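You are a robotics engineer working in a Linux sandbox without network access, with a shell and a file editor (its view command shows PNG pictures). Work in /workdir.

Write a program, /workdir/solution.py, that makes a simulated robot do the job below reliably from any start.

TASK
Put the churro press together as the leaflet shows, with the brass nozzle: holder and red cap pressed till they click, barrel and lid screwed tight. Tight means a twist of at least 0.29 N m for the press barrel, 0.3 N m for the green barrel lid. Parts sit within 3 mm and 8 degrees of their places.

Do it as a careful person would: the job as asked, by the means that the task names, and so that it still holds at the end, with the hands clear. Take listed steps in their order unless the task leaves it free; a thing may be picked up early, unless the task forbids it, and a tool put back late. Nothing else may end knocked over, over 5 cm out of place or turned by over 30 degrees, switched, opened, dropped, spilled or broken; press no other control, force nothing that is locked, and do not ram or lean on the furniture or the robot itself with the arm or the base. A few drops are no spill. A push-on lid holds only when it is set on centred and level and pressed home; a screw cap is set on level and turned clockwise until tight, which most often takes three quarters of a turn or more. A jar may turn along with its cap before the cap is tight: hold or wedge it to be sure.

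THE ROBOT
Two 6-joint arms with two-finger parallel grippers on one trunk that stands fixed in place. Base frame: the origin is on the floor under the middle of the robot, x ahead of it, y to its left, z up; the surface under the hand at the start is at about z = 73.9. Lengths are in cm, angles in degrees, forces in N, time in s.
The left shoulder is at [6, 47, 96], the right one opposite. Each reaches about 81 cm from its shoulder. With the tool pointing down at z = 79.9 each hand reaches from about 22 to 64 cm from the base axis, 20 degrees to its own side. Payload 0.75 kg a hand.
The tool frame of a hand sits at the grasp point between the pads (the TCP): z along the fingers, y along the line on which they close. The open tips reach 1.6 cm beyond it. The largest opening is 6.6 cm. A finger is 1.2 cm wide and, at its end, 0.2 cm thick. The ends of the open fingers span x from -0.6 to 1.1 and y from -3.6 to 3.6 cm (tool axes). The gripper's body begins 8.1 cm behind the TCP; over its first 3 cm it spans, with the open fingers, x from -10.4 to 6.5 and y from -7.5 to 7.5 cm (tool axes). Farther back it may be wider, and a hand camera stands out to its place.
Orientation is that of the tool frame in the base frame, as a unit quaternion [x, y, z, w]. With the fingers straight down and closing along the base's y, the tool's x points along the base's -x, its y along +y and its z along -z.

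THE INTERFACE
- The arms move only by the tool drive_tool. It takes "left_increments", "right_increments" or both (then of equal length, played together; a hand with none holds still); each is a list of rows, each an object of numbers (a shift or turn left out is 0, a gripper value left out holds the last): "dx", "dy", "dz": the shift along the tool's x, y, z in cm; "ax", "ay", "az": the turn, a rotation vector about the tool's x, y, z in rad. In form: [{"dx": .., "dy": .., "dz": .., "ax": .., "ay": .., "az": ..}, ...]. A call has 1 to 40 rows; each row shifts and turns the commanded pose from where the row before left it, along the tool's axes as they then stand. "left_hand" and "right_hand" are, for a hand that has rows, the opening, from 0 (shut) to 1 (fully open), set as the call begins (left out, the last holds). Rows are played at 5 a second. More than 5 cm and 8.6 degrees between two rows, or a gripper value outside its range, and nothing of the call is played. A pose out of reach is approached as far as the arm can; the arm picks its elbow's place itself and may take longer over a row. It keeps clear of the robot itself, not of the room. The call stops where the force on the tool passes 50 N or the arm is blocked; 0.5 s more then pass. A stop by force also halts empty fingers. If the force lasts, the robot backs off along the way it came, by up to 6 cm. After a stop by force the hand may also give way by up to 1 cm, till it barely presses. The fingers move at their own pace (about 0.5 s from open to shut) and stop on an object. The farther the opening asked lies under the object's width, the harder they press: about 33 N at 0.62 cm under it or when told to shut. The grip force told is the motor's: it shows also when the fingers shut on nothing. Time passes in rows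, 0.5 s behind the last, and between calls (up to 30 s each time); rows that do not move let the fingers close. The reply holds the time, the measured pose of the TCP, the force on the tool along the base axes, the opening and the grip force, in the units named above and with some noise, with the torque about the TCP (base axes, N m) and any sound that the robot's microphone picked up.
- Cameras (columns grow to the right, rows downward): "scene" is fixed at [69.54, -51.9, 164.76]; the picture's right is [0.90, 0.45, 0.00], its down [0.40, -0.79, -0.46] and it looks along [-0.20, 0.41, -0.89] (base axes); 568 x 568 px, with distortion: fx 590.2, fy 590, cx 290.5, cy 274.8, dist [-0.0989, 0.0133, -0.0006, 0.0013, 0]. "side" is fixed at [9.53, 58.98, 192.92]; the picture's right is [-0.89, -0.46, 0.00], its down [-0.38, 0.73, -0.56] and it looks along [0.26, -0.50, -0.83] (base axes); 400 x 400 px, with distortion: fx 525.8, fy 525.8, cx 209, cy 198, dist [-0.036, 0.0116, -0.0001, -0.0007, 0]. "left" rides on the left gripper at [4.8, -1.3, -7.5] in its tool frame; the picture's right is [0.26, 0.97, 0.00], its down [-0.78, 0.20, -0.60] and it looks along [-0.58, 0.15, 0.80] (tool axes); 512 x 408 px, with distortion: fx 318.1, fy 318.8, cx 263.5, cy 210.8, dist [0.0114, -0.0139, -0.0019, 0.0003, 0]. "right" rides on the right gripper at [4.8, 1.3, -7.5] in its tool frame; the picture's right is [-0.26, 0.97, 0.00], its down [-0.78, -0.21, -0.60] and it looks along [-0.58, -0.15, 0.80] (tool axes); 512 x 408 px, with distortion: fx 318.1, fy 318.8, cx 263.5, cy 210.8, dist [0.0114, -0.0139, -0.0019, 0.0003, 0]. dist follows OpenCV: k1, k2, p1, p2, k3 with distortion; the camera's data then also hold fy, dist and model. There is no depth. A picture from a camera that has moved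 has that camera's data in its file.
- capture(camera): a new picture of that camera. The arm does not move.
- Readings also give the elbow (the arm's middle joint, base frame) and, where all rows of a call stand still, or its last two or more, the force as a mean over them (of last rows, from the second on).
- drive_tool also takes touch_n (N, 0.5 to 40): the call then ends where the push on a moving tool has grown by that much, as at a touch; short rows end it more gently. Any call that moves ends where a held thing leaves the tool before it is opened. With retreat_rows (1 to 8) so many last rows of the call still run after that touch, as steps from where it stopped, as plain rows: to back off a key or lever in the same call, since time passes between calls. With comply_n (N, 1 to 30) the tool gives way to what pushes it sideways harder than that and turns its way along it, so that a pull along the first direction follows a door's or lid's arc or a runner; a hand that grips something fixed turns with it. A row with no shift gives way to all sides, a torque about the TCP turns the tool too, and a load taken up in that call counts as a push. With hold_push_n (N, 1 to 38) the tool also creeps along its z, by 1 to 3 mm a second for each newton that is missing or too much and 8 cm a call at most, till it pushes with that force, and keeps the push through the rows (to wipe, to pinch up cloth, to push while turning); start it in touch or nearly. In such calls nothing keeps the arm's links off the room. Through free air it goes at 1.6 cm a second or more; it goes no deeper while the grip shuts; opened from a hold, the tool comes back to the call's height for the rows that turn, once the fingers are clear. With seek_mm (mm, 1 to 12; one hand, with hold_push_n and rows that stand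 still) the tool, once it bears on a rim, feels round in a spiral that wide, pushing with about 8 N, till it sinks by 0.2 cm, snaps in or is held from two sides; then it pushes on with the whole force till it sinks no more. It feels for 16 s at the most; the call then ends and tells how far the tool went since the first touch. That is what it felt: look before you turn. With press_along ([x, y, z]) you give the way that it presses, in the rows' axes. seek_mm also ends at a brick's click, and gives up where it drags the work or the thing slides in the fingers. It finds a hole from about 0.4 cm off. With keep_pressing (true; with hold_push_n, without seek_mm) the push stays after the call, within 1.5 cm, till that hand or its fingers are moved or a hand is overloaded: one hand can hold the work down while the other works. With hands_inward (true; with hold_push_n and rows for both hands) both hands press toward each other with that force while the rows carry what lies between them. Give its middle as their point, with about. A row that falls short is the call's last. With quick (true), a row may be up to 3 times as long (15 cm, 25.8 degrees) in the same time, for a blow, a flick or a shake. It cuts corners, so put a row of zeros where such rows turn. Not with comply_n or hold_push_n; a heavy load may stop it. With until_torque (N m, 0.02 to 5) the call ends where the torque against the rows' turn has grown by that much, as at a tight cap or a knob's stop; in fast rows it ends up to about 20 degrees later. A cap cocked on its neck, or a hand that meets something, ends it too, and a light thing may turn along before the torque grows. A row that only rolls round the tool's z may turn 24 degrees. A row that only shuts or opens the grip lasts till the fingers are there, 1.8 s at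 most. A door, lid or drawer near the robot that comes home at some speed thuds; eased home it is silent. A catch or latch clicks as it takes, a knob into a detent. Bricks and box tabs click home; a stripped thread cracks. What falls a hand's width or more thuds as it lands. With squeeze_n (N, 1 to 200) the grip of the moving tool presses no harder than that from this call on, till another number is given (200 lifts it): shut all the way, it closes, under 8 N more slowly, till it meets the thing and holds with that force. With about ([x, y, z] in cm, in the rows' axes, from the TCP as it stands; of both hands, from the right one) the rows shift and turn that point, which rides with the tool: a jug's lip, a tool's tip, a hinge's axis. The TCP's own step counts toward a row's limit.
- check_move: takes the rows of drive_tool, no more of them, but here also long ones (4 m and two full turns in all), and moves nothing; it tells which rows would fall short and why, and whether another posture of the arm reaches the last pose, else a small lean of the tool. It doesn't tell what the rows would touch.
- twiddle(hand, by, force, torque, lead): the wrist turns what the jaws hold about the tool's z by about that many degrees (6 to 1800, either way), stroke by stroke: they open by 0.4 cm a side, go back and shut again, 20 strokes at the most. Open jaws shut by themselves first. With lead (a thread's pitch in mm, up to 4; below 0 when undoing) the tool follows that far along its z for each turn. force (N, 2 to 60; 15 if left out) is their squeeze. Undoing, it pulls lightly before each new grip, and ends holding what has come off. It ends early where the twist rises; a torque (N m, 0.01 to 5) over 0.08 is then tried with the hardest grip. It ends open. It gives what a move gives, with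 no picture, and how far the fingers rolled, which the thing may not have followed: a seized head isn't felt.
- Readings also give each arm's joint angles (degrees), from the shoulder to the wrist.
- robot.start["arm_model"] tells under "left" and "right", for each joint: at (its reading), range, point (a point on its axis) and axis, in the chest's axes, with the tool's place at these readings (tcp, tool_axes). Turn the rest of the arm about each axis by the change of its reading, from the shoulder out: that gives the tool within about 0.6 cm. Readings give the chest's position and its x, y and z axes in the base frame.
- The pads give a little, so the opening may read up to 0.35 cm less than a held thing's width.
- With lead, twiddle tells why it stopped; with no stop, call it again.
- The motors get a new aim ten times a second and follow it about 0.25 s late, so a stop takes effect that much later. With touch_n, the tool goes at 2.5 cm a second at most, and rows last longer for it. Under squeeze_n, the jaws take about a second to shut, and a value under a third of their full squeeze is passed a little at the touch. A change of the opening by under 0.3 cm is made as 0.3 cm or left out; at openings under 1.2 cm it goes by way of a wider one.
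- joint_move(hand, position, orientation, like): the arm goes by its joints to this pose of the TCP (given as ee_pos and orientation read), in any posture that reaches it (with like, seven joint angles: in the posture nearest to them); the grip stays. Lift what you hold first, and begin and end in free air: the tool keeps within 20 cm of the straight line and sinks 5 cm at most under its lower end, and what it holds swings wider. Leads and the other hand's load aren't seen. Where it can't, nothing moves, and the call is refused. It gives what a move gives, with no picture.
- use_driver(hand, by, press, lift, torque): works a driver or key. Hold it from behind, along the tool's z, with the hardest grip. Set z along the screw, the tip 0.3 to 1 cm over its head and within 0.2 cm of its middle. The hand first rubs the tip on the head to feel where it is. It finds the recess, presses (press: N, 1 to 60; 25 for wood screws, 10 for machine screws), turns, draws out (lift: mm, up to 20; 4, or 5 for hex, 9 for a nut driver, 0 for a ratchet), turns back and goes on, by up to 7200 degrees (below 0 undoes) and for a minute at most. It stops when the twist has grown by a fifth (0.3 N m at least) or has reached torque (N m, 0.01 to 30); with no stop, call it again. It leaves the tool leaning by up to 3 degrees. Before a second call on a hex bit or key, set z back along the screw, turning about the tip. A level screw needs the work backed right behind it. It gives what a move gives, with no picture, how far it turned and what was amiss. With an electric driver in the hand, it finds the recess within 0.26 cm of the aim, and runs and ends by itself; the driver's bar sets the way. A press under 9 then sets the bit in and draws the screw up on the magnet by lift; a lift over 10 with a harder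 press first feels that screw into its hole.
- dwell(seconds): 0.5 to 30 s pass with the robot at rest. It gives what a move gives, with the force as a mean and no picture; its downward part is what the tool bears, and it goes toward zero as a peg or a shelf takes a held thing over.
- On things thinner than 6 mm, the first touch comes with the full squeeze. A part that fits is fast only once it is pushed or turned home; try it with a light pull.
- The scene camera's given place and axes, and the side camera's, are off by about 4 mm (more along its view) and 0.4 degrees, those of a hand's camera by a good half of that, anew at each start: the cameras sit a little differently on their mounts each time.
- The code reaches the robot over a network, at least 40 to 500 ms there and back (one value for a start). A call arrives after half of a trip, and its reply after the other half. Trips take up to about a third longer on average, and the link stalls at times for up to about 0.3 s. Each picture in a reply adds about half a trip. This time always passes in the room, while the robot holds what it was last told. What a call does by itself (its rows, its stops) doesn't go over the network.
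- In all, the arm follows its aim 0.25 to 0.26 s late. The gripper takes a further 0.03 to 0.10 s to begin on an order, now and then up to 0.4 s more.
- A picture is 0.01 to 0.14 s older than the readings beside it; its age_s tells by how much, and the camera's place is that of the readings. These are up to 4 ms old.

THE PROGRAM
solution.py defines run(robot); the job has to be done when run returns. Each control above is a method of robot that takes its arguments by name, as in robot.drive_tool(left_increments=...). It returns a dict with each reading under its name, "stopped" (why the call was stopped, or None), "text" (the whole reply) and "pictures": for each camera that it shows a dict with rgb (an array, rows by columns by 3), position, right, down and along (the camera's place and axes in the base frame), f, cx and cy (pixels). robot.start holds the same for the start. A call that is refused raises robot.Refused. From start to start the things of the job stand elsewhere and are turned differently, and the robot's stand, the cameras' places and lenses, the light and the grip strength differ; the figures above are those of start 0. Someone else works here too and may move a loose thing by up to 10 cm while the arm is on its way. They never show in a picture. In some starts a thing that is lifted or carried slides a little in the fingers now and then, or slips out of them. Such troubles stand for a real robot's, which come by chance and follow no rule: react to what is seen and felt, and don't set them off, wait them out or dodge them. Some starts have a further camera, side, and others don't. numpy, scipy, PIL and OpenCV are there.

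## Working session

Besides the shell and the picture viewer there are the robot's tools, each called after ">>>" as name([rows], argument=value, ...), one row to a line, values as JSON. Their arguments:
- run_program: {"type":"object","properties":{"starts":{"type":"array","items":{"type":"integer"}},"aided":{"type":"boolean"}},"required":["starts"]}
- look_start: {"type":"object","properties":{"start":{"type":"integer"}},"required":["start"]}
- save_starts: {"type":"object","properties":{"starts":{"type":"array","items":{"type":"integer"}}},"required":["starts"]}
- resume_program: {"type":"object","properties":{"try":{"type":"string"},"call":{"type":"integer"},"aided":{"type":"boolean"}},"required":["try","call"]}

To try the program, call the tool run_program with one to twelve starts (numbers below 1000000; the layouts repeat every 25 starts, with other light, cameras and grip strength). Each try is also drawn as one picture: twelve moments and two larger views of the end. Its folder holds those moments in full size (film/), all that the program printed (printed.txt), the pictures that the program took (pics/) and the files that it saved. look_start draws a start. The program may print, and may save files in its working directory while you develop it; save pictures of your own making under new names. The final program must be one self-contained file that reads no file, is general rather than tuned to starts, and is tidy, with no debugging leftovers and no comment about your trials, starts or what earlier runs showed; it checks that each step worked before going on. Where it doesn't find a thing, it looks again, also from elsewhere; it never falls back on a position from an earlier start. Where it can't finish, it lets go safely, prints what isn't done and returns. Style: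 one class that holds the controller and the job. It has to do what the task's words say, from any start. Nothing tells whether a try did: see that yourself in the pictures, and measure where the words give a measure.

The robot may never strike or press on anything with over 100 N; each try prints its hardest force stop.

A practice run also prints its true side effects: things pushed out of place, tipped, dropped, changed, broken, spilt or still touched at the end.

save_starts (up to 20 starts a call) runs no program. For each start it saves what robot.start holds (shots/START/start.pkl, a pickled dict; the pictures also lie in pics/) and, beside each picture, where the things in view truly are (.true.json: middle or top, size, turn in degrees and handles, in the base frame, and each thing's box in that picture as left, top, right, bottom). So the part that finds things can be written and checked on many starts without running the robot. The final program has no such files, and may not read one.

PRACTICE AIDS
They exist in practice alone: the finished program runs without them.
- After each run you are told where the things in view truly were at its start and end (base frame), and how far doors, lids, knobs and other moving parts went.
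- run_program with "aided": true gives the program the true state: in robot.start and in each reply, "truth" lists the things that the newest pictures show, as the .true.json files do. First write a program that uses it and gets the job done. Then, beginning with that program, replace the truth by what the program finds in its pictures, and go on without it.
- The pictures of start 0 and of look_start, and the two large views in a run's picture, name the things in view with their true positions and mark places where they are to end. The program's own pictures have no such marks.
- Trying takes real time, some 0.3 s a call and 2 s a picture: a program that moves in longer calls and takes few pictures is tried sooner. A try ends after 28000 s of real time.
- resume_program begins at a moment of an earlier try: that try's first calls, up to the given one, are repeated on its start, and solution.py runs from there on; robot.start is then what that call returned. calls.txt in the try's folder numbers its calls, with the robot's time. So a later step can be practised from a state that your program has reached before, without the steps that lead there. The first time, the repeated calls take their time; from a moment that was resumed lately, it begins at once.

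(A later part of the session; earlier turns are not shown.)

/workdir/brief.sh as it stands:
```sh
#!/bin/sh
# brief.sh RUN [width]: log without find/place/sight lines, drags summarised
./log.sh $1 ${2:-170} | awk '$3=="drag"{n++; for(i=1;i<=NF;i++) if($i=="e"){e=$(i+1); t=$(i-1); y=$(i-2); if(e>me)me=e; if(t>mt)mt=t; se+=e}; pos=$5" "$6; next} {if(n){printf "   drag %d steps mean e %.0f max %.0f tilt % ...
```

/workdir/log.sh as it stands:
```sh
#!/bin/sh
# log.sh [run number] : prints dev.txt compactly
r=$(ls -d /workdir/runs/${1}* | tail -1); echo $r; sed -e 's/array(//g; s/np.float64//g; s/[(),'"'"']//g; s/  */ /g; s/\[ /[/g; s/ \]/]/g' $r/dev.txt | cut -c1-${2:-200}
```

```bash
cd /workdir && for r in runs/03[1-5]* runs/04[056]* runs/054*; do b=$(basename $r); e=$(./brief.sh $b 2>/dev/null | grep -m1 "drag .* steps" | awk '{print $6}'); t=$(grep standturn $r/dev.txt | awk '{printf "%.0f ", $5-$4}'); [ -n "$t$e" ] && echo -n "$b e=$e turn=$t; "; done; echo;  ./log.sh 054_start117 | grep drag | head -12 | cut -c1-150
```

```text
033_start2 e= turn=-0 0 -0 -0 ; 033_start3 e= turn=-1 354 -0 -1 ; 033_start4 e= turn=-1 0 0 -0 ; 033_start7 e= turn=-0 -0 1 -1 ; 035_start0 e= turn=0 -0 ; 035_start13 e= turn=-0 -0 ; 035_start8 e= turn=0 0 ; 040_start55 e=12 turn=-0 0 ; 040_start60 e=8 turn=0 -0 ; 040_start61 e=13 turn=0 0 ; 040_start62 e=16 turn=0 -0 ; 040_start64 e=10 turn=-0 -0 ; 040_start65 e=10 turn=0 0 ; 040_start67 e=11 turn=; 040_start68 e=9 turn=; 040_start70 e=7 turn=-2 -0 ; 040_start72 e=10 turn=-0 -1 ; 045_start16 e=13 turn=; 045_start53 e=10 turn=; 045_start60 e=8 turn=; 045_start67 e=10 turn=; 045_start68 e=14 turn=; 046_start76 e=10 turn=; 046_start78 e=9 turn=-360 360 ; 046_start80 e=9 turn=; 046_start81 e=9 turn=; 046_start92 e=13 turn=; 046_start93 e=5 turn=;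 046_start94 e=13 turn=0 -1 ; 046_start96 e=12 turn=; 046_start98 e=15 turn=-0 -0 ; 054_start116 e=14 turn=1 0 ; 054_start117 e=5 turn=-12 -13 ; 054_start118 e=8 turn=0 -0 ; 054_start121 e=12 turn=-0 -0 ; 054_start124 e=14 turn=-0 -0 ; 
[56 147s] drag 0 [49.3 7.76 83.11] -0.08 -84.0 0 e 4.0 0.72 lag 2.96 [18. 3. 0.] -1.1 1.25
[57 148s] drag 2 [48.59 7.61 83.1] 0.12 -85.0 0 e 4.55 0.72 lag 3.09 [17. 3. -1.] -1.14 1.25
[58 149s] drag 4 [47.67 7.35 83.12] 0.14 -86.0 0 e 5.08 0.96 lag 3.05 [18. 3. -0.] -1.24 1.25
[59 150s] drag 7 [46.64 6.99 83.14] 0.15 -87.0 0 e 4.91 1.09 lag 2.86 [16. 3. 0.] -1.19 1.25
[60 151s] drag 10 [45.72 6.74 83.12] 0.06 -87.0 0 e 4.36 0.96 lag 2.77 [12. 3. -0.] -1.09 1.25
[61 152s] drag 13 [44.94 6.63 83.12] 0.07 -87.0 0 e 4.17 0.77 lag 2.83 [15. 3. -0.] -1.04 1.25
[62 153s] drag 15 [44.11 6.42 83.13] 0.15 -88.0 0 e 4.56 0.86 lag 2.85 [16. 4. 0.] -1.07 1.25
[63 154s] drag 18 [43.28 6.17 83.12] 0.2 -88.0 0 e 4.69 0.87 lag 2.83 [15. 2. 0.] -1.09 1.25
[64 155s] drag 20 [42.39 5.87 83.11] 0.13 -88.0 0 e 4.77 0.94 lag 2.77 [16. 4. 0.] -1.11 1.25
[65 156s] drag 23 [41.59 5.62 83.12] 0.09 -89.0 0 e 4.66 0.83 lag 2.74 [13. 3. 0.] -1.11 1.25
[66 157s] drag 25 [40.54 5.32 83.11] 0.03 -89.0 0 e 4.86 1.09 lag 2.63 [13. 3. 0.] -1.17 1.23
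[67 158s] drag 29 [39.84 5.23 83.11] 0.08 -90.0 0 e 4.28 0.71 lag 2.72 [14. 4. -0.] -1.03 1.25
```

```bash
cd /workdir && wc -l src/*.py && cat mk.sh res.sh brief.sh log.sh && cat src/60_job.py
```

```text
   47 src/00_head.py
   72 src/10_geom.py
   85 src/12_shapes.py
   63 src/14_parts.py
  239 src/20_arm.py
  152 src/30_calib.py
  128 src/40_fit.py
  167 src/45_find.py
  211 src/50_plan.py
  462 src/60_job.py
 1626 total
#!/bin/sh
cd /workdir; cat src/[0-8]*.py dev/devtail.py "$@" > solution.py; python3 -m py_compile solution.py
#!/bin/sh
# res.sh RUN CALL BEARINGS LAST : build a program that goes on from a checkpoint up to step LAST
cat > /workdir/dev/x_r.py <<EOF
def experiment(d):
    begin(d,($1,$2))
    for h in HANDS:
        if d.held[h] and not hasattr(d.held[h],'width'): d.held[h].width=STEPS[d.held[h].name].width
    first=$3
    for name in STEPS:
        if name in d.done: continue
        if first: d.get_bearings(name); first=0
        d.persist(name); d.done.append(name)
        if name=='$4': break
    d.withdraw()
EOF
/workdir/mk.sh dev/x_r.py
#!/bin/sh
# brief.sh RUN [width]: log without find/place/sight lines, drags summarised
./log.sh $1 ${2:-170} | awk '$3=="drag"{n++; for(i=1;i<=NF;i++) if($i=="e"){e=$(i+1); t=$(i-1); y=$(i-2); if(e>me)me=e; if(t>mt)mt=t; se+=e}; pos=$5" "$6; next} {if(n){printf "   drag %d steps mean e %.0f max %.0f tilt %d yaw %d to %s\n",n,se/n,me,mt,y,pos; n=0;me=0;mt=0;se=0}} $3=="find"||$3=="CHECKPOINT"&&$4==""{next} ($3=="place"||$3=="sight")&&$5>0.5{next} {print}'
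#!/bin/sh
# log.sh [run number] : prints dev.txt compactly
r=$(ls -d /workdir/runs/${1}* | tail -1); echo $r; sed -e 's/array(//g; s/np.float64//g; s/[(),'"'"']//g; s/  */ /g; s/\[ /[/g; s/ \]/]/g' $r/dev.txt | cut -c1-${2:-200}

    # ------------------------------------------------------------------ the job

    def reach_in(self, hand, tool, opening):
        """Brings the opened fingers from above to a grasp."""
        self.grip(hand, opening)
        self.move(hand, backed(tool, 2.5), speed=8)
        self.settle(hand, backed(tool, 2.5), 0.18)
        if self.advance(hand, backed(tool, 0.3)) > 0.5:
            raise Setback("something is in the fingers' way")
        self.settle(hand, tool, 0.13, along=0 * Z)

    def draw_stand(self, route, tired):
        """Draws the stand along the route, rather not with the tired hand. Tells which hand did it.

        The fingers creep on the column, so they draw it only a short way at a time."""
        route = route[:20] if self.column_first() else route
        hand, grasp, width = self.stand_grasp(route, tired)
        self.park(OTHER[hand])
        self.travel(hand, backed(route[0] @ grasp, 6))
        if not self.sight("stand", [self.look(hand)]):
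            raise Setback("the stand isn't where it was")
        self.reach_in(hand, self.things["stand"] @ grasp, width + 1.3)
        if abs(self.grip(hand, 0, wait=5) - width) > 0.45:
            raise Setback("the stand isn't gripped")
        self.p('width', hand, self.opening(hand), route[0][:2, 3], route[-1][:2, 3], grasp[:3, 2])
        self.things["stand"] = self.drag(hand, np.array(route), grasp)
        self.grip(hand, width + 1.1)
        self.move(hand, backed(self.tool(hand), 6), speed=6)
        self.grip(hand, FULL_OPENING)
        self.reseat()
        if not self.sight("stand", [self.look(hand)], 2.5, np.arange(-30, 31, 3) * DEG):
            raise Setback("the stand hasn't come along")
        self.reseat()
        return hand

    def drag(self, hand, route, grasp):
        """Drags the gripped stand along the route, bearing some of its weight, and tells where it ends.

        An arm can pull only so hard across its own bearing. Where that isn't enough, it pulls toward its shoulder,
        for as long as there is room and the site comes nearer. The other arm then has to go on."""
        effort, force, ease, level = 4.0, 0 * Z, 1.0, self.tool(hand)[2, 3]
        for _ in range(len(route) + 20):
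            tool = self.tool(hand)
            nearest = np.linalg.norm((route @ grasp - tool)[:, :2, 3], axis=1).argmin()
            stand = shifted(route[nearest], (tool - route[nearest] @ grasp)[:3, 3] * [1, 1, 0])
            miss, rest = ((route[min(nearest + ahead, len(route) - 1)] - stand)[:3, 3] for ahead in (6, len(route)))
            arm = (tool[:3, 3] - self.shoulder[hand]) * [1, 1, 0]
            rise = tool[2, 3] - level
            ease *= 0.8 if rise > 0.35 else 1
            across, most = unit(np.cross(Z, arm)), ease * 5.5e4 / (arm @ arm + 800)
            if np.linalg.norm(rest) < 0.6 or effort > 32 or rise > 0.65:
                break
            force = effort * unit(miss)
            if abs(force @ across) > most:
                force = np.copysign(most, force @ across) * across - np.sqrt(effort ** 2 - most ** 2) * unit(arm)
                poses = [backed(shifted(tool, -unit(arm)), back) for back in (0, 6)]
                if (rest @ [-1, SIDE[hand], 0] < 0.5 or self.tightness([shifted(stand, -unit(arm))], 0.4)[0] > 0
                        or self.clearance(hand, poses, FULL_OPENING, skip=("stand", "pan")).min() < 0.5):
                    break
            twist = 0.0025 * np.cross(force, tool[:3, 3] - carry(stand, X))[2]
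            goal = shifted(spun(stand @ frame(grasp[:3, 3]), twist), 0.8 * unit(force)) @ frame(0 * Z, grasp[:3, :3])
            try:
                self.follow(hand, self.line(hand, goal, 2)[-1:], free=False, force=force + min(0.3 * effort, 5) * Z)
            except Setback:
                return stand
            gone = (self.tool(hand) - tool)[:3, 3] @ unit(force)
            self.p('drag', nearest, self.tool(hand)[:3, 3], (stand - route[nearest])[1, 3], self.T('stand')[1] / DEG, self.T('stand')[2], 'e', effort, gone, 'lag', np.linalg.norm((self.aim[hand] - self.reading(hand))[:3, 3]), (self.F(hand)[0] @ np.c_[unit(arm), across, Z]).round(), twist / DEG, self.opening(hand))
            effort = max(effort + min(3 * (0.9 - gone), 0.4 * (46 - np.linalg.norm(self.state[hand + "_force"]))), 1)
        for share in (0.5, 0):
            self.strive(hand, stand @ grasp, share * force)
        return stand

    def place_stand(self):
        """Gets the stand to the site. There each hand measures it from three sides, and the left arm's calibration is
        made to agree with the right's."""
        hand, places = None, []
        for strokes in itertools.count():
            route = self.stand_route()
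            if self.on_press("holder") or np.linalg.norm((route[-1] - route[0])[:3, 3] if route else 0) < 1.5 + 0.25 * strokes:
                break
            if strokes == 12:
                raise Setback("the stand doesn't get to its site")
            hand = self.draw_stand(route, hand)
        for hand in ("right", "left"):
            if not self.sight("stand", self.views_of(hand, carry(self.things["stand"], 6 * Z), 20 + 14 * self.on_press("barrel"))):
                raise Setback("the stand isn't where it should be")
            places.append(self.things["stand"][:3, 3])
        self.error["left"][12:15] += places[0] - places[1]
        self.things["stand"] = frame(places[0], rotation(Z * yaw_of(self.things["stand"])))
        self.reseat()
        if "pan" in self.done and not self.on_press("holder"):
            self.push_pan_home()

    def push_pan_home(self):
        """Pushes the pan back to its stop, if it has crept out while the stand was drawn."""
        for _ in range(2):
            self.inspect("right", "pan")
            seat = self.seat("pan")
            plan = carry(inverse(seat), self.things["pan"][:3, 3])[0] < -0.12 and self.plan("pan", [[seat]])
            if not plan:
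                break
            grasp = shifted(plan.grasp, [0.5, 0, 0.8])
            self.park(OTHER[plan.hand])
            self.travel(plan.hand, backed(seat @ grasp, 6))
            self.reach_in(plan.hand, self.things["pan"] @ grasp, plan.opening)
            self.shut_on(plan.hand, "pan", plan.width)
            self.advance(plan.hand, seat @ shifted(grasp, 0.35 * X), 0.7)
            self.let_go(plan.hand)
        if not self.sits("pan"):
            raise Setback("the pan has left its place")

    def take(self, name, plan, ways):
        """Looks at a part's place from above and at the part from near, plans anew, and picks it up."""
        hand, before = plan.hand, self.things[name]
        near = backed(before @ plan.grasp, 6.5)
        above = self.within_reach(hand, shifted(near, Z * max(self.table + 19 - near[2, 3], 0)))
        self.park(OTHER[hand])
        self.travel(hand, near if above is None else above)
        self.check_places(hand, [name] + [other for other, _ in self.scene(name, before)])
        self.travel(hand, near)
        self.check_places(OTHER[hand], ["stand"])
        views = [self.look(hand)]
        if not self.sight(name, views):
            raise Setback(f"the {name} isn't where it was")
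        for other, pose in self.scene(name, before):
            if "tray" in other and distance_to(self.parts[other].solids, carry(inverse(pose), before[:3, 3])) < 3:
                self.sight(other, views, 0.6)
        plan = self.plan(name, ways, [hand]) or plan
        self.p('TAKE', name, hand, np.arccos(-plan.grasp[2, 2]) / DEG, plan.opening, plan.cost)
        if angle_between((self.things[name] @ plan.grasp)[:3, 0], self.tool(hand)[:3, 0]) > 8 * DEG:
            self.travel(hand, backed(self.things[name] @ plan.grasp, 6.5))
            self.sight(name, views + [self.look(hand)])
        tool = self.things[name] @ plan.grasp
        self.reach_in(hand, tool, plan.opening)
        x, _, z = self.miss(hand, tool) @ tool[:3, :3]
        self.shut_on(hand, name, plan.width)
        self.p('width', self.opening(hand), self.state[hand + '_grip_force'], self.miss(hand, tool))
        self.held[hand] = SimpleNamespace(name=name, pose=shifted(inverse(plan.grasp), [x, 0, z]), width=plan.width)
        del self.things[name]
        self.move(hand, shifted(tool, plan.lift), speed=4)
        self.check_load(hand)

    def shut_on(self, hand, name, width):
        if abs(self.grip(hand, 0, wait=6) + 0.1 - width) > 0.25:
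            raise Setback(f"the fingers shut to {self.opening(hand):.2f} cm on the {name}")

    def check_load(self, hand):
        """Finds how the part sits in the fingers: about as before, unless a pose to which it has slid fits clearly better."""
        load, view = self.held[hand], self.look(hand)
        pose, axes, spin = view.tool @ load.pose, view.tool[:3, :3], 0.03 * (self.parts[load.name].turns > 1)
        scene = self.scene(load.name, pose)
        found = self.home_in(load.name, pose, [view], (0.3, 0.1, 0), [0.3, 0.08, 0.03, 0.01, 0.03, spin], scene, axes=axes)
        pivots = [frame([0.3, 0, 1], rotation(Y * swing)) @ frame([-0.3, 0, -1]) for swing in np.arange(-12, 13, 4) * DEG]
        slid = max((self.home_in(load.name, view.tool @ pivot @ load.pose, [view], (0.7, 0, 1.2),
                                 [0.3, 0.08, 0.3, 0.01, 0.05, spin], scene, axes=axes) for pivot in pivots), key=lambda fit: fit.score)
        self.pload(view, load, found, slid)  # dev
        if slid.score > found.score * min(1.08 + 2 * angle_between(slid.pose[:3, 2], found.pose[:3, 2]), 1.38):
            found = slid
        if self.borne_out(load.name, found):
            load.pose = inverse(view.tool) @ found.pose
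        return view

    def bring(self, hand, ways):
        """Carries the held part to just over where the easiest of the ways begins, and tells that way."""
        load = self.held[hand]
        strain, way = self.best_way(hand, inverse(load.pose), load.width, ways)
        if np.isinf(strain):
            raise Setback(f"the {hand} hand can't bring the {load.name} there")
        self.travel(hand, shifted(way[0], Z * max(self.table + 11 - way[0][2, 3], 0.5)) @ inverse(load.pose))
        return way

    def let_go(self, hand):
        """Opens the fingers and draws them back."""
        load, tool = self.held[hand], self.tool(hand)
        self.strive(hand, tool)
        self.grip(hand, self.opening(hand) + (2 if load else 1), wait=5)
        if load:
            self.things[load.name], self.held[hand] = tool @ load.pose, None
        self.move(hand, backed(tool, 2), speed=3)
        self.grip(hand, FULL_OPENING, wait=1)
        self.move(hand, self.within_reach(hand, backed(tool, 6.5)), speed=6)

    def set_down(self, hand, ways):
        """Puts the held part down on the table."""
        way = self.bring(hand, ways)
        self.check_load(hand)
        over, down = np.array(way) @ inverse(self.held[hand].pose)
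        self.move(hand, over, speed=8)
        self.advance(hand, shifted(down, -0.15 * Z))
        self.let_go(hand)

    def slide_in(self, hand, way):
        """Brings the pan in under the ring and pushes it to the stop. It only just fits between the rails, so first
        the edge on the arm's side is lowered and laid against its rail, then the other."""
        *leading, seat = way
        side = SIDE[hand] * np.sign(seat[1, 1])
        self.check_load(hand)
        grasp = inverse(self.held[hand].pose)

        def edge_at(beyond, over, roll):
            edge = frame([-0.8, side * (4.5 + beyond), over], rotation(-X * side * roll * DEG))
            return seat @ edge @ frame(-4.5 * side * Y) @ grasp

        for pose in leading:
            self.move(hand, pose @ grasp, speed=5)
            self.settle(hand, pose @ grasp, 0.2)
        for play in (0.45, 0.6, 0.75):
            self.move(hand, edge_at(-play, 1.1, 6), speed=3)
            self.settle(hand, edge_at(-play, 1.1, 6), 0.1, self.held[hand].pose[:3, 3])
            for place in ((-play, 0.25, 6), (play, 0.25, 6), (play, 0.1, 0), (0, -0.15, 0)):
                self.move(hand, edge_at(*place), speed=1.5, free=False)
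                self.look(hand)  # dev
                self.p('pan', place, *self.bel(hand), self.rel('pan'))
            if self.miss(hand, edge_at(0, 0, 0))[2] > -0.28:
                self.advance(hand, shifted(self.tool(hand), 1.15 * seat[:3, 0]), 0.7)
                return
            self.move(hand, edge_at(0, 1.2, 0), speed=3)
        raise Setback("the pan doesn't go in")

    def line_up(self, hand):
        """Sees the load and the press under it in one picture. Tells how far the press shows beside where it was."""
        name, view = STEPS[self.held[hand].name].on, self.check_load(hand)
        pose = self.things[name]
        found = self.fit(name, pose, [view], [0.15, 0.15, 0.02, 0.002, 0.002, 0.02 * (name == "stand")], self.scene(name, pose))
        self.p('lineup', found.score, found.count, (found.pose - pose)[:2, 3])
        return (found.pose - pose)[:3, 3] * [1, 1, 0] * (found.score > 0.45 and found.count > 25)

    def lower(self, hand, rest):
        """Lowers the load into the press. Where it is held up, it is lifted a little and tried beside that place."""
        load, step = self.held[hand], STEPS[self.held[hand].name]
        height = step.entry - step.rest
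        for attempt, aside in enumerate((0, 0, 0.13, 0.14, 0.16, 0.19, 0.22, 0.25, 0.28)):
            goal = shifted(rest, self.line_up(hand) + aside * heading(2.4 * attempt)) @ inverse(load.pose)
            over = shifted(goal, (height + 0.35) * Z)
            self.move(hand, over, speed=3)
            self.settle(hand, over, 0.04, load.pose[:3, 3])
            if self.advance(hand, shifted(goal, max(height - 0.8, -0.15) * Z), 0.45) < 0.5 and height > 0.65:
                self.advance(hand, shifted(goal, -0.15 * Z))
            height = -self.miss(hand, goal)[2]
            self.look(hand)  # dev
            self.p('lower', height, *self.bel(hand), self.F(hand)[0], self.rel(load.name))
            if height < 0.28:
                return
            self.move(hand, shifted(goal, (height + 0.7) * Z), speed=3)
        raise Setback(f"the {load.name} doesn't go in")

    def from_above(self, point, leans=(0,)):
        """The hand, and its pose, that best reach down to a point on the press, leaning outward if they must."""
        options = []
        for lean, hand in itertools.product(np.array(leans) * DEG, ("right", "left")):
            x, y, _ = point - self.shoulder[hand]
            pose = frame(point, tool_axes(np.arctan2(y, x), lean))
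            options.append((min(self.leeway(hand, backed(pose, 6)), 4 * DEG), hand, pose))
        return max(options, key=lambda option: option[0])[1:]

    def press(self, name):
        """Presses on a part's top with the fingertips, ever harder, till it clicks; on the seal's high side, lightly."""
        top = carry(self.seat(name), self.parts[name].height * Z) - 2.1 * (name == "seal") * unit(self.things[name][:3, 2] * [1, 1, 0])
        hand, home = self.from_above(top, (0, 5, 10, 15))
        home, clicks = home @ frame([-0.4, 0, -1.6]), self.clicks
        self.park(OTHER[hand])
        self.travel(hand, backed(home, 4))
        self.grip(hand, 3.5 if name == "holder" else 0)
        self.check_places(OTHER[hand], ["stand"])
        self.move(hand, backed(home, 1.8), speed=6)
        self.settle(hand, backed(home, 1.8))
        self.advance(hand, home, 0.7)
        with contextlib.suppress(Setback):  # The jolt of the click may stop the arm.
            for push in range(4, 64 if name in PRESSED else 8, 4):
                self.strive(hand, home, -push * Z)
                if self.clicks > clicks or np.linalg.norm(self.state[hand + "_force"]) > 44:
                    break
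        self.p('push', hand, push, self.miss(hand, home), *self.F(hand))
        self.strive(hand, self.tool(hand))
        self.move(hand, backed(home, 4), speed=6)
        self.grip(hand, FULL_OPENING)
        if name in PRESSED and self.clicks == clicks:
            raise Setback(f"the {name} doesn't click")
        return hand

    @staticmethod
    def stroke_ends(twists):
        """Whether the twists so far show that the part is firm, that the fingers slip, or that the press turns along."""
        slips = twists.max() > TIGHT and twists[-1] < twists.max() - 0.13
        return twists[-1] > FIRM or slips or (twists > 1.5 * TIGHT).sum() >= 4 or (twists > TIGHT).sum() >= 10

    def screw(self, name):
        """Turns a part clockwise, stroke by stroke, till it is tight. The steps are short, and shorter once the twist
        rises, since fingers that slip round a tight part lever it over."""
        (hand, middle), peaks = self.from_above(carry(self.seat(name), (10.4 if name == "barrel" else 1.5) * Z)), []

        def rolled(degrees, drop=0.0):
            return spun(middle, degrees * DEG - self.posture(hand, middle)[5]) @ frame([-0.3, 0, drop])

        self.park(OTHER[hand])
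        self.travel(hand, backed(rolled(-100), 6))
        self.check_places(OTHER[hand], ["stand"])
        self.reach_in(hand, rolled(-100), FULL_OPENING)
        while max(peaks, default=0) < FIRM - 0.15 and sum(peak > TIGHT for peak in peaks) < 3 and len(peaks) < 10:
            self.move(hand, rolled(0), rolled(-158))
            idle, twists = [], [0.0]
            for angle in (-152, -149, -146):
                self.move(hand, rolled(angle))
                idle.append(self.state[hand + "_moment"][2])
            self.settle(hand, rolled(angle))
            self.shut_on(hand, name, STEPS[name].width)
            while angle < 145 and not self.stroke_ends(np.array(twists)):
                angle += 2.5 if twists[-1] > 0.11 or len(twists) < 3 else 12
                self.move(hand, rolled(angle, 0.25), speed=2, free=False)
                twists.append(self.state[hand + "_moment"][2] - np.mean(idle))
            self.look(hand)  # dev
            self.p('stroke', np.mean(idle), len(twists), np.array(twists[-12:]), self.miss(hand, rolled(angle)), self.rel(name), self.T('stand')[1] / DEG)
            peaks.append(max(twists))
            self.strive(hand, self.tool(hand))
            self.grip(hand, FULL_OPENING)
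        self.move(hand, backed(self.tool(hand), 6), speed=6)
        if max(peaks) < 1.3 * TIGHT:
            raise Setback(f"the {name} doesn't get tight")
        stand = self.things["stand"]
        self.sight("stand", [self.look(OTHER[hand])], 1.0, np.arange(-45, 11, 3) * DEG)
        self.p('standturn', yaw_of(stand) / DEG, yaw_of(self.things["stand"]) / DEG, self.T('stand')[1] / DEG + 90)
        self.things["stand"] = frame([*self.things["stand"][:2, 3], stand[2, 3]], rotation(Z * yaw_of(self.things["stand"])))
        return hand

    def on_press(self, name):
        """Whether a part was last seen or left over the stand's ring."""
        return name in self.things and np.linalg.norm((self.things[name] - self.things.get("stand", frame()))[:2, 3]) < 4

    def inspect(self, hand, name):
        """Looks at a part on the press, and takes down where it is."""
        seat = self.things[name] = self.seat(name)
        part = self.parts[name]
        views = self.views_of(hand, carry(seat, part.height * Z), 24 if name == "pan" else 15)
        doubt = [0.3, 0.3, 0.3, 0.02, 0.02, 0.05 * (part.turns > 1)]
        found = self.home_in(name, shifted(seat, 0.5 * Z), views, (0.6, 0.6, 0.8), doubt, self.scene(name, seat))
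        found = self.allow_lean(name, found, views)
        miss = carry(found.pose, part.height * Z) - carry(seat, part.height * Z)
        self.p('inspect', name, len(views), found.score, found.merit, miss, found.pose[:2, 2] / DEG, self.rel(name))
        if not self.borne_out(name, found):
            del self.things[name]
            raise Setback(f"the {name} isn't on the press")
        cocked = angle_between(found.pose[:3, 2], Z) > 6.5 * DEG
        self.things[name] = found.pose if cocked else shifted(seat, miss * [1, 1, miss[2] > 0.25])
        if name in ("lid", "disc"):
            self.things["plunger"] = shifted(self.things["plunger"], (self.things[name] - self.things["plunger"])[:3, 3] * [1, 1, 0])
            self.sight("plunger", views, 0.3)

    def sits(self, name, above=0.0):
        """Whether a part is level, and in its place or at most so far over it."""
        miss, level = (self.things[name] - self.seat(name))[:3, 3], angle_between(self.things[name][:3, 2], Z) < 3 * DEG
        return level and np.linalg.norm(miss[:2]) < (0.3 if name == "pan" else 0.8) and miss[2] < above + 0.33

    def lay_aside(self, name):
        """Puts a part down where it can be gripped better."""
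        for ready in (True, False):
            aside = self.ways_aside(name, ready)
            plan = aside and self.plan(name, aside)
            if plan:
                self.take(name, plan, aside)
                self.set_down(plan.hand, aside)
                return self.find_again(name, carry(self.things.pop(name), self.parts[name].middle)[:2])
        raise Setback(f"no hand can take the {name}")

    def put_in(self, name):
        """Fetches a part and puts it in its place. Where no hand can do that at one go, it is first laid aside."""
        ways = self.ways_in(name)
        for moves in itertools.count():
            plan = self.plan(name, ways)
            if plan:
                break
            if moves == 3:
                raise Setback(f"no hand can bring the {name} to its place")
            self.lay_aside(name)
        under_ring = name == "pan" and self.on_press(name)
        self.take(name, plan, ways)
        way = ways[0][1:] if under_ring else self.bring(plan.hand, ways)
        self.check_places(OTHER[plan.hand], ["stand"])
        if name == "pan":
            self.slide_in(plan.hand, way)
        else:
            self.lower(plan.hand, way[-1])
        self.let_go(plan.hand)
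        return plan.hand

    def assemble(self, name):
        """One step of the leaflet."""
        if not self.sits(name, STEPS[name].rest * (name in PRESSED + SCREWED)):
            self.clicks = 0
            self.inspect(self.put_in(name), name)
        if name in PRESSED and not self.clicks or name in (*PRESSED, "seal") and not self.sits(name):
            self.inspect(self.press(name), name)
        if name in SCREWED:
            self.inspect(self.screw(name), name)
        if not self.sits(name):
            raise Setback(f"the {name} doesn't sit in its place")

    def free_hands(self):
        """Puts down what a hand still holds, and draws the hands back from what they touch."""
        for hand, load in self.held.items():
            tool = self.tool(hand)
            if load and self.grip(hand, 0) > 0.6 * load.width:
                seat = (self.seat(load.name) - tool @ load.pose)[:3, 3]
                if np.linalg.norm(seat[:2]) < 9 and seat[2] + STEPS[load.name].entry > -3.5:
                    clear = shifted(tool, (seat[2] + STEPS[load.name].entry + 1) * Z)
                    self.move(hand, clear, shifted(clear, (seat[1] + 10 * SIDE[hand]) * Y * (load.name == "pan")), speed=4)
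                self.check_load(hand)
                self.set_down(hand, self.ways_aside(load.name))
            elif load or self.clearance(hand, [tool], self.opening(hand)).min() < 2:
                self.let_go(hand)
            self.grip(hand, FULL_OPENING)

    def get_bearings(self, name):
        """Finds all that is loose, places and measures the stand, and looks at the part if it was left on the press."""
        self.free_hands()
        fitted = self.done + [name] * int(self.on_press(name))
        self.find_things([thing for thing, part in self.parts.items() if part.colour and thing not in fitted])
        if name in fitted:
            self.things[name] = self.seat(name)
        self.place_stand()
        if name in fitted:
            self.inspect(self.nearer_hand(self.things["stand"][1, 3]), name)

    def persist(self, name):
        """Does a step. After a setback it gets its bearings anew and tries again."""
        self.doubted = []
        for attempt in range(TRIES):
            try:
                if attempt or not self.done:
                    self.get_bearings(name)
                elif name == "holder":
                    self.place_stand()
                self.checkpoint(name)  # dev
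                return self.assemble(name)
            except Setback as setback:
                print(f"Setback with the {name}: {setback}.")
                self.p('SETBACK', setback)
                self.checkpoint()  # dev
        raise Setback(f"the {name} failed {TRIES} times")

    def withdraw(self):
        """Lets go and takes both hands clear, as far as that can be done."""
        with contextlib.suppress(Setback):
            self.free_hands()
        for hand in HANDS:
            with contextlib.suppress(Setback):
                if self.held[hand]:
                    self.advance(hand, shifted(self.tool(hand), (self.table - self.tool(hand)[2, 3]) * Z))
                    self.let_go(hand)
                self.park(hand)

    def run(self):
        try:
            for hand in HANDS:
                self.aim_anew(hand)
            for name in STEPS:
                if name in self.done: continue  # dev
                self.persist(name)
                self.done.append(name)
        except Setback as setback:
            print(f"Not done: {', '.join(name for name in STEPS if name not in self.done)}; {setback}.")
        self.withdraw()
```

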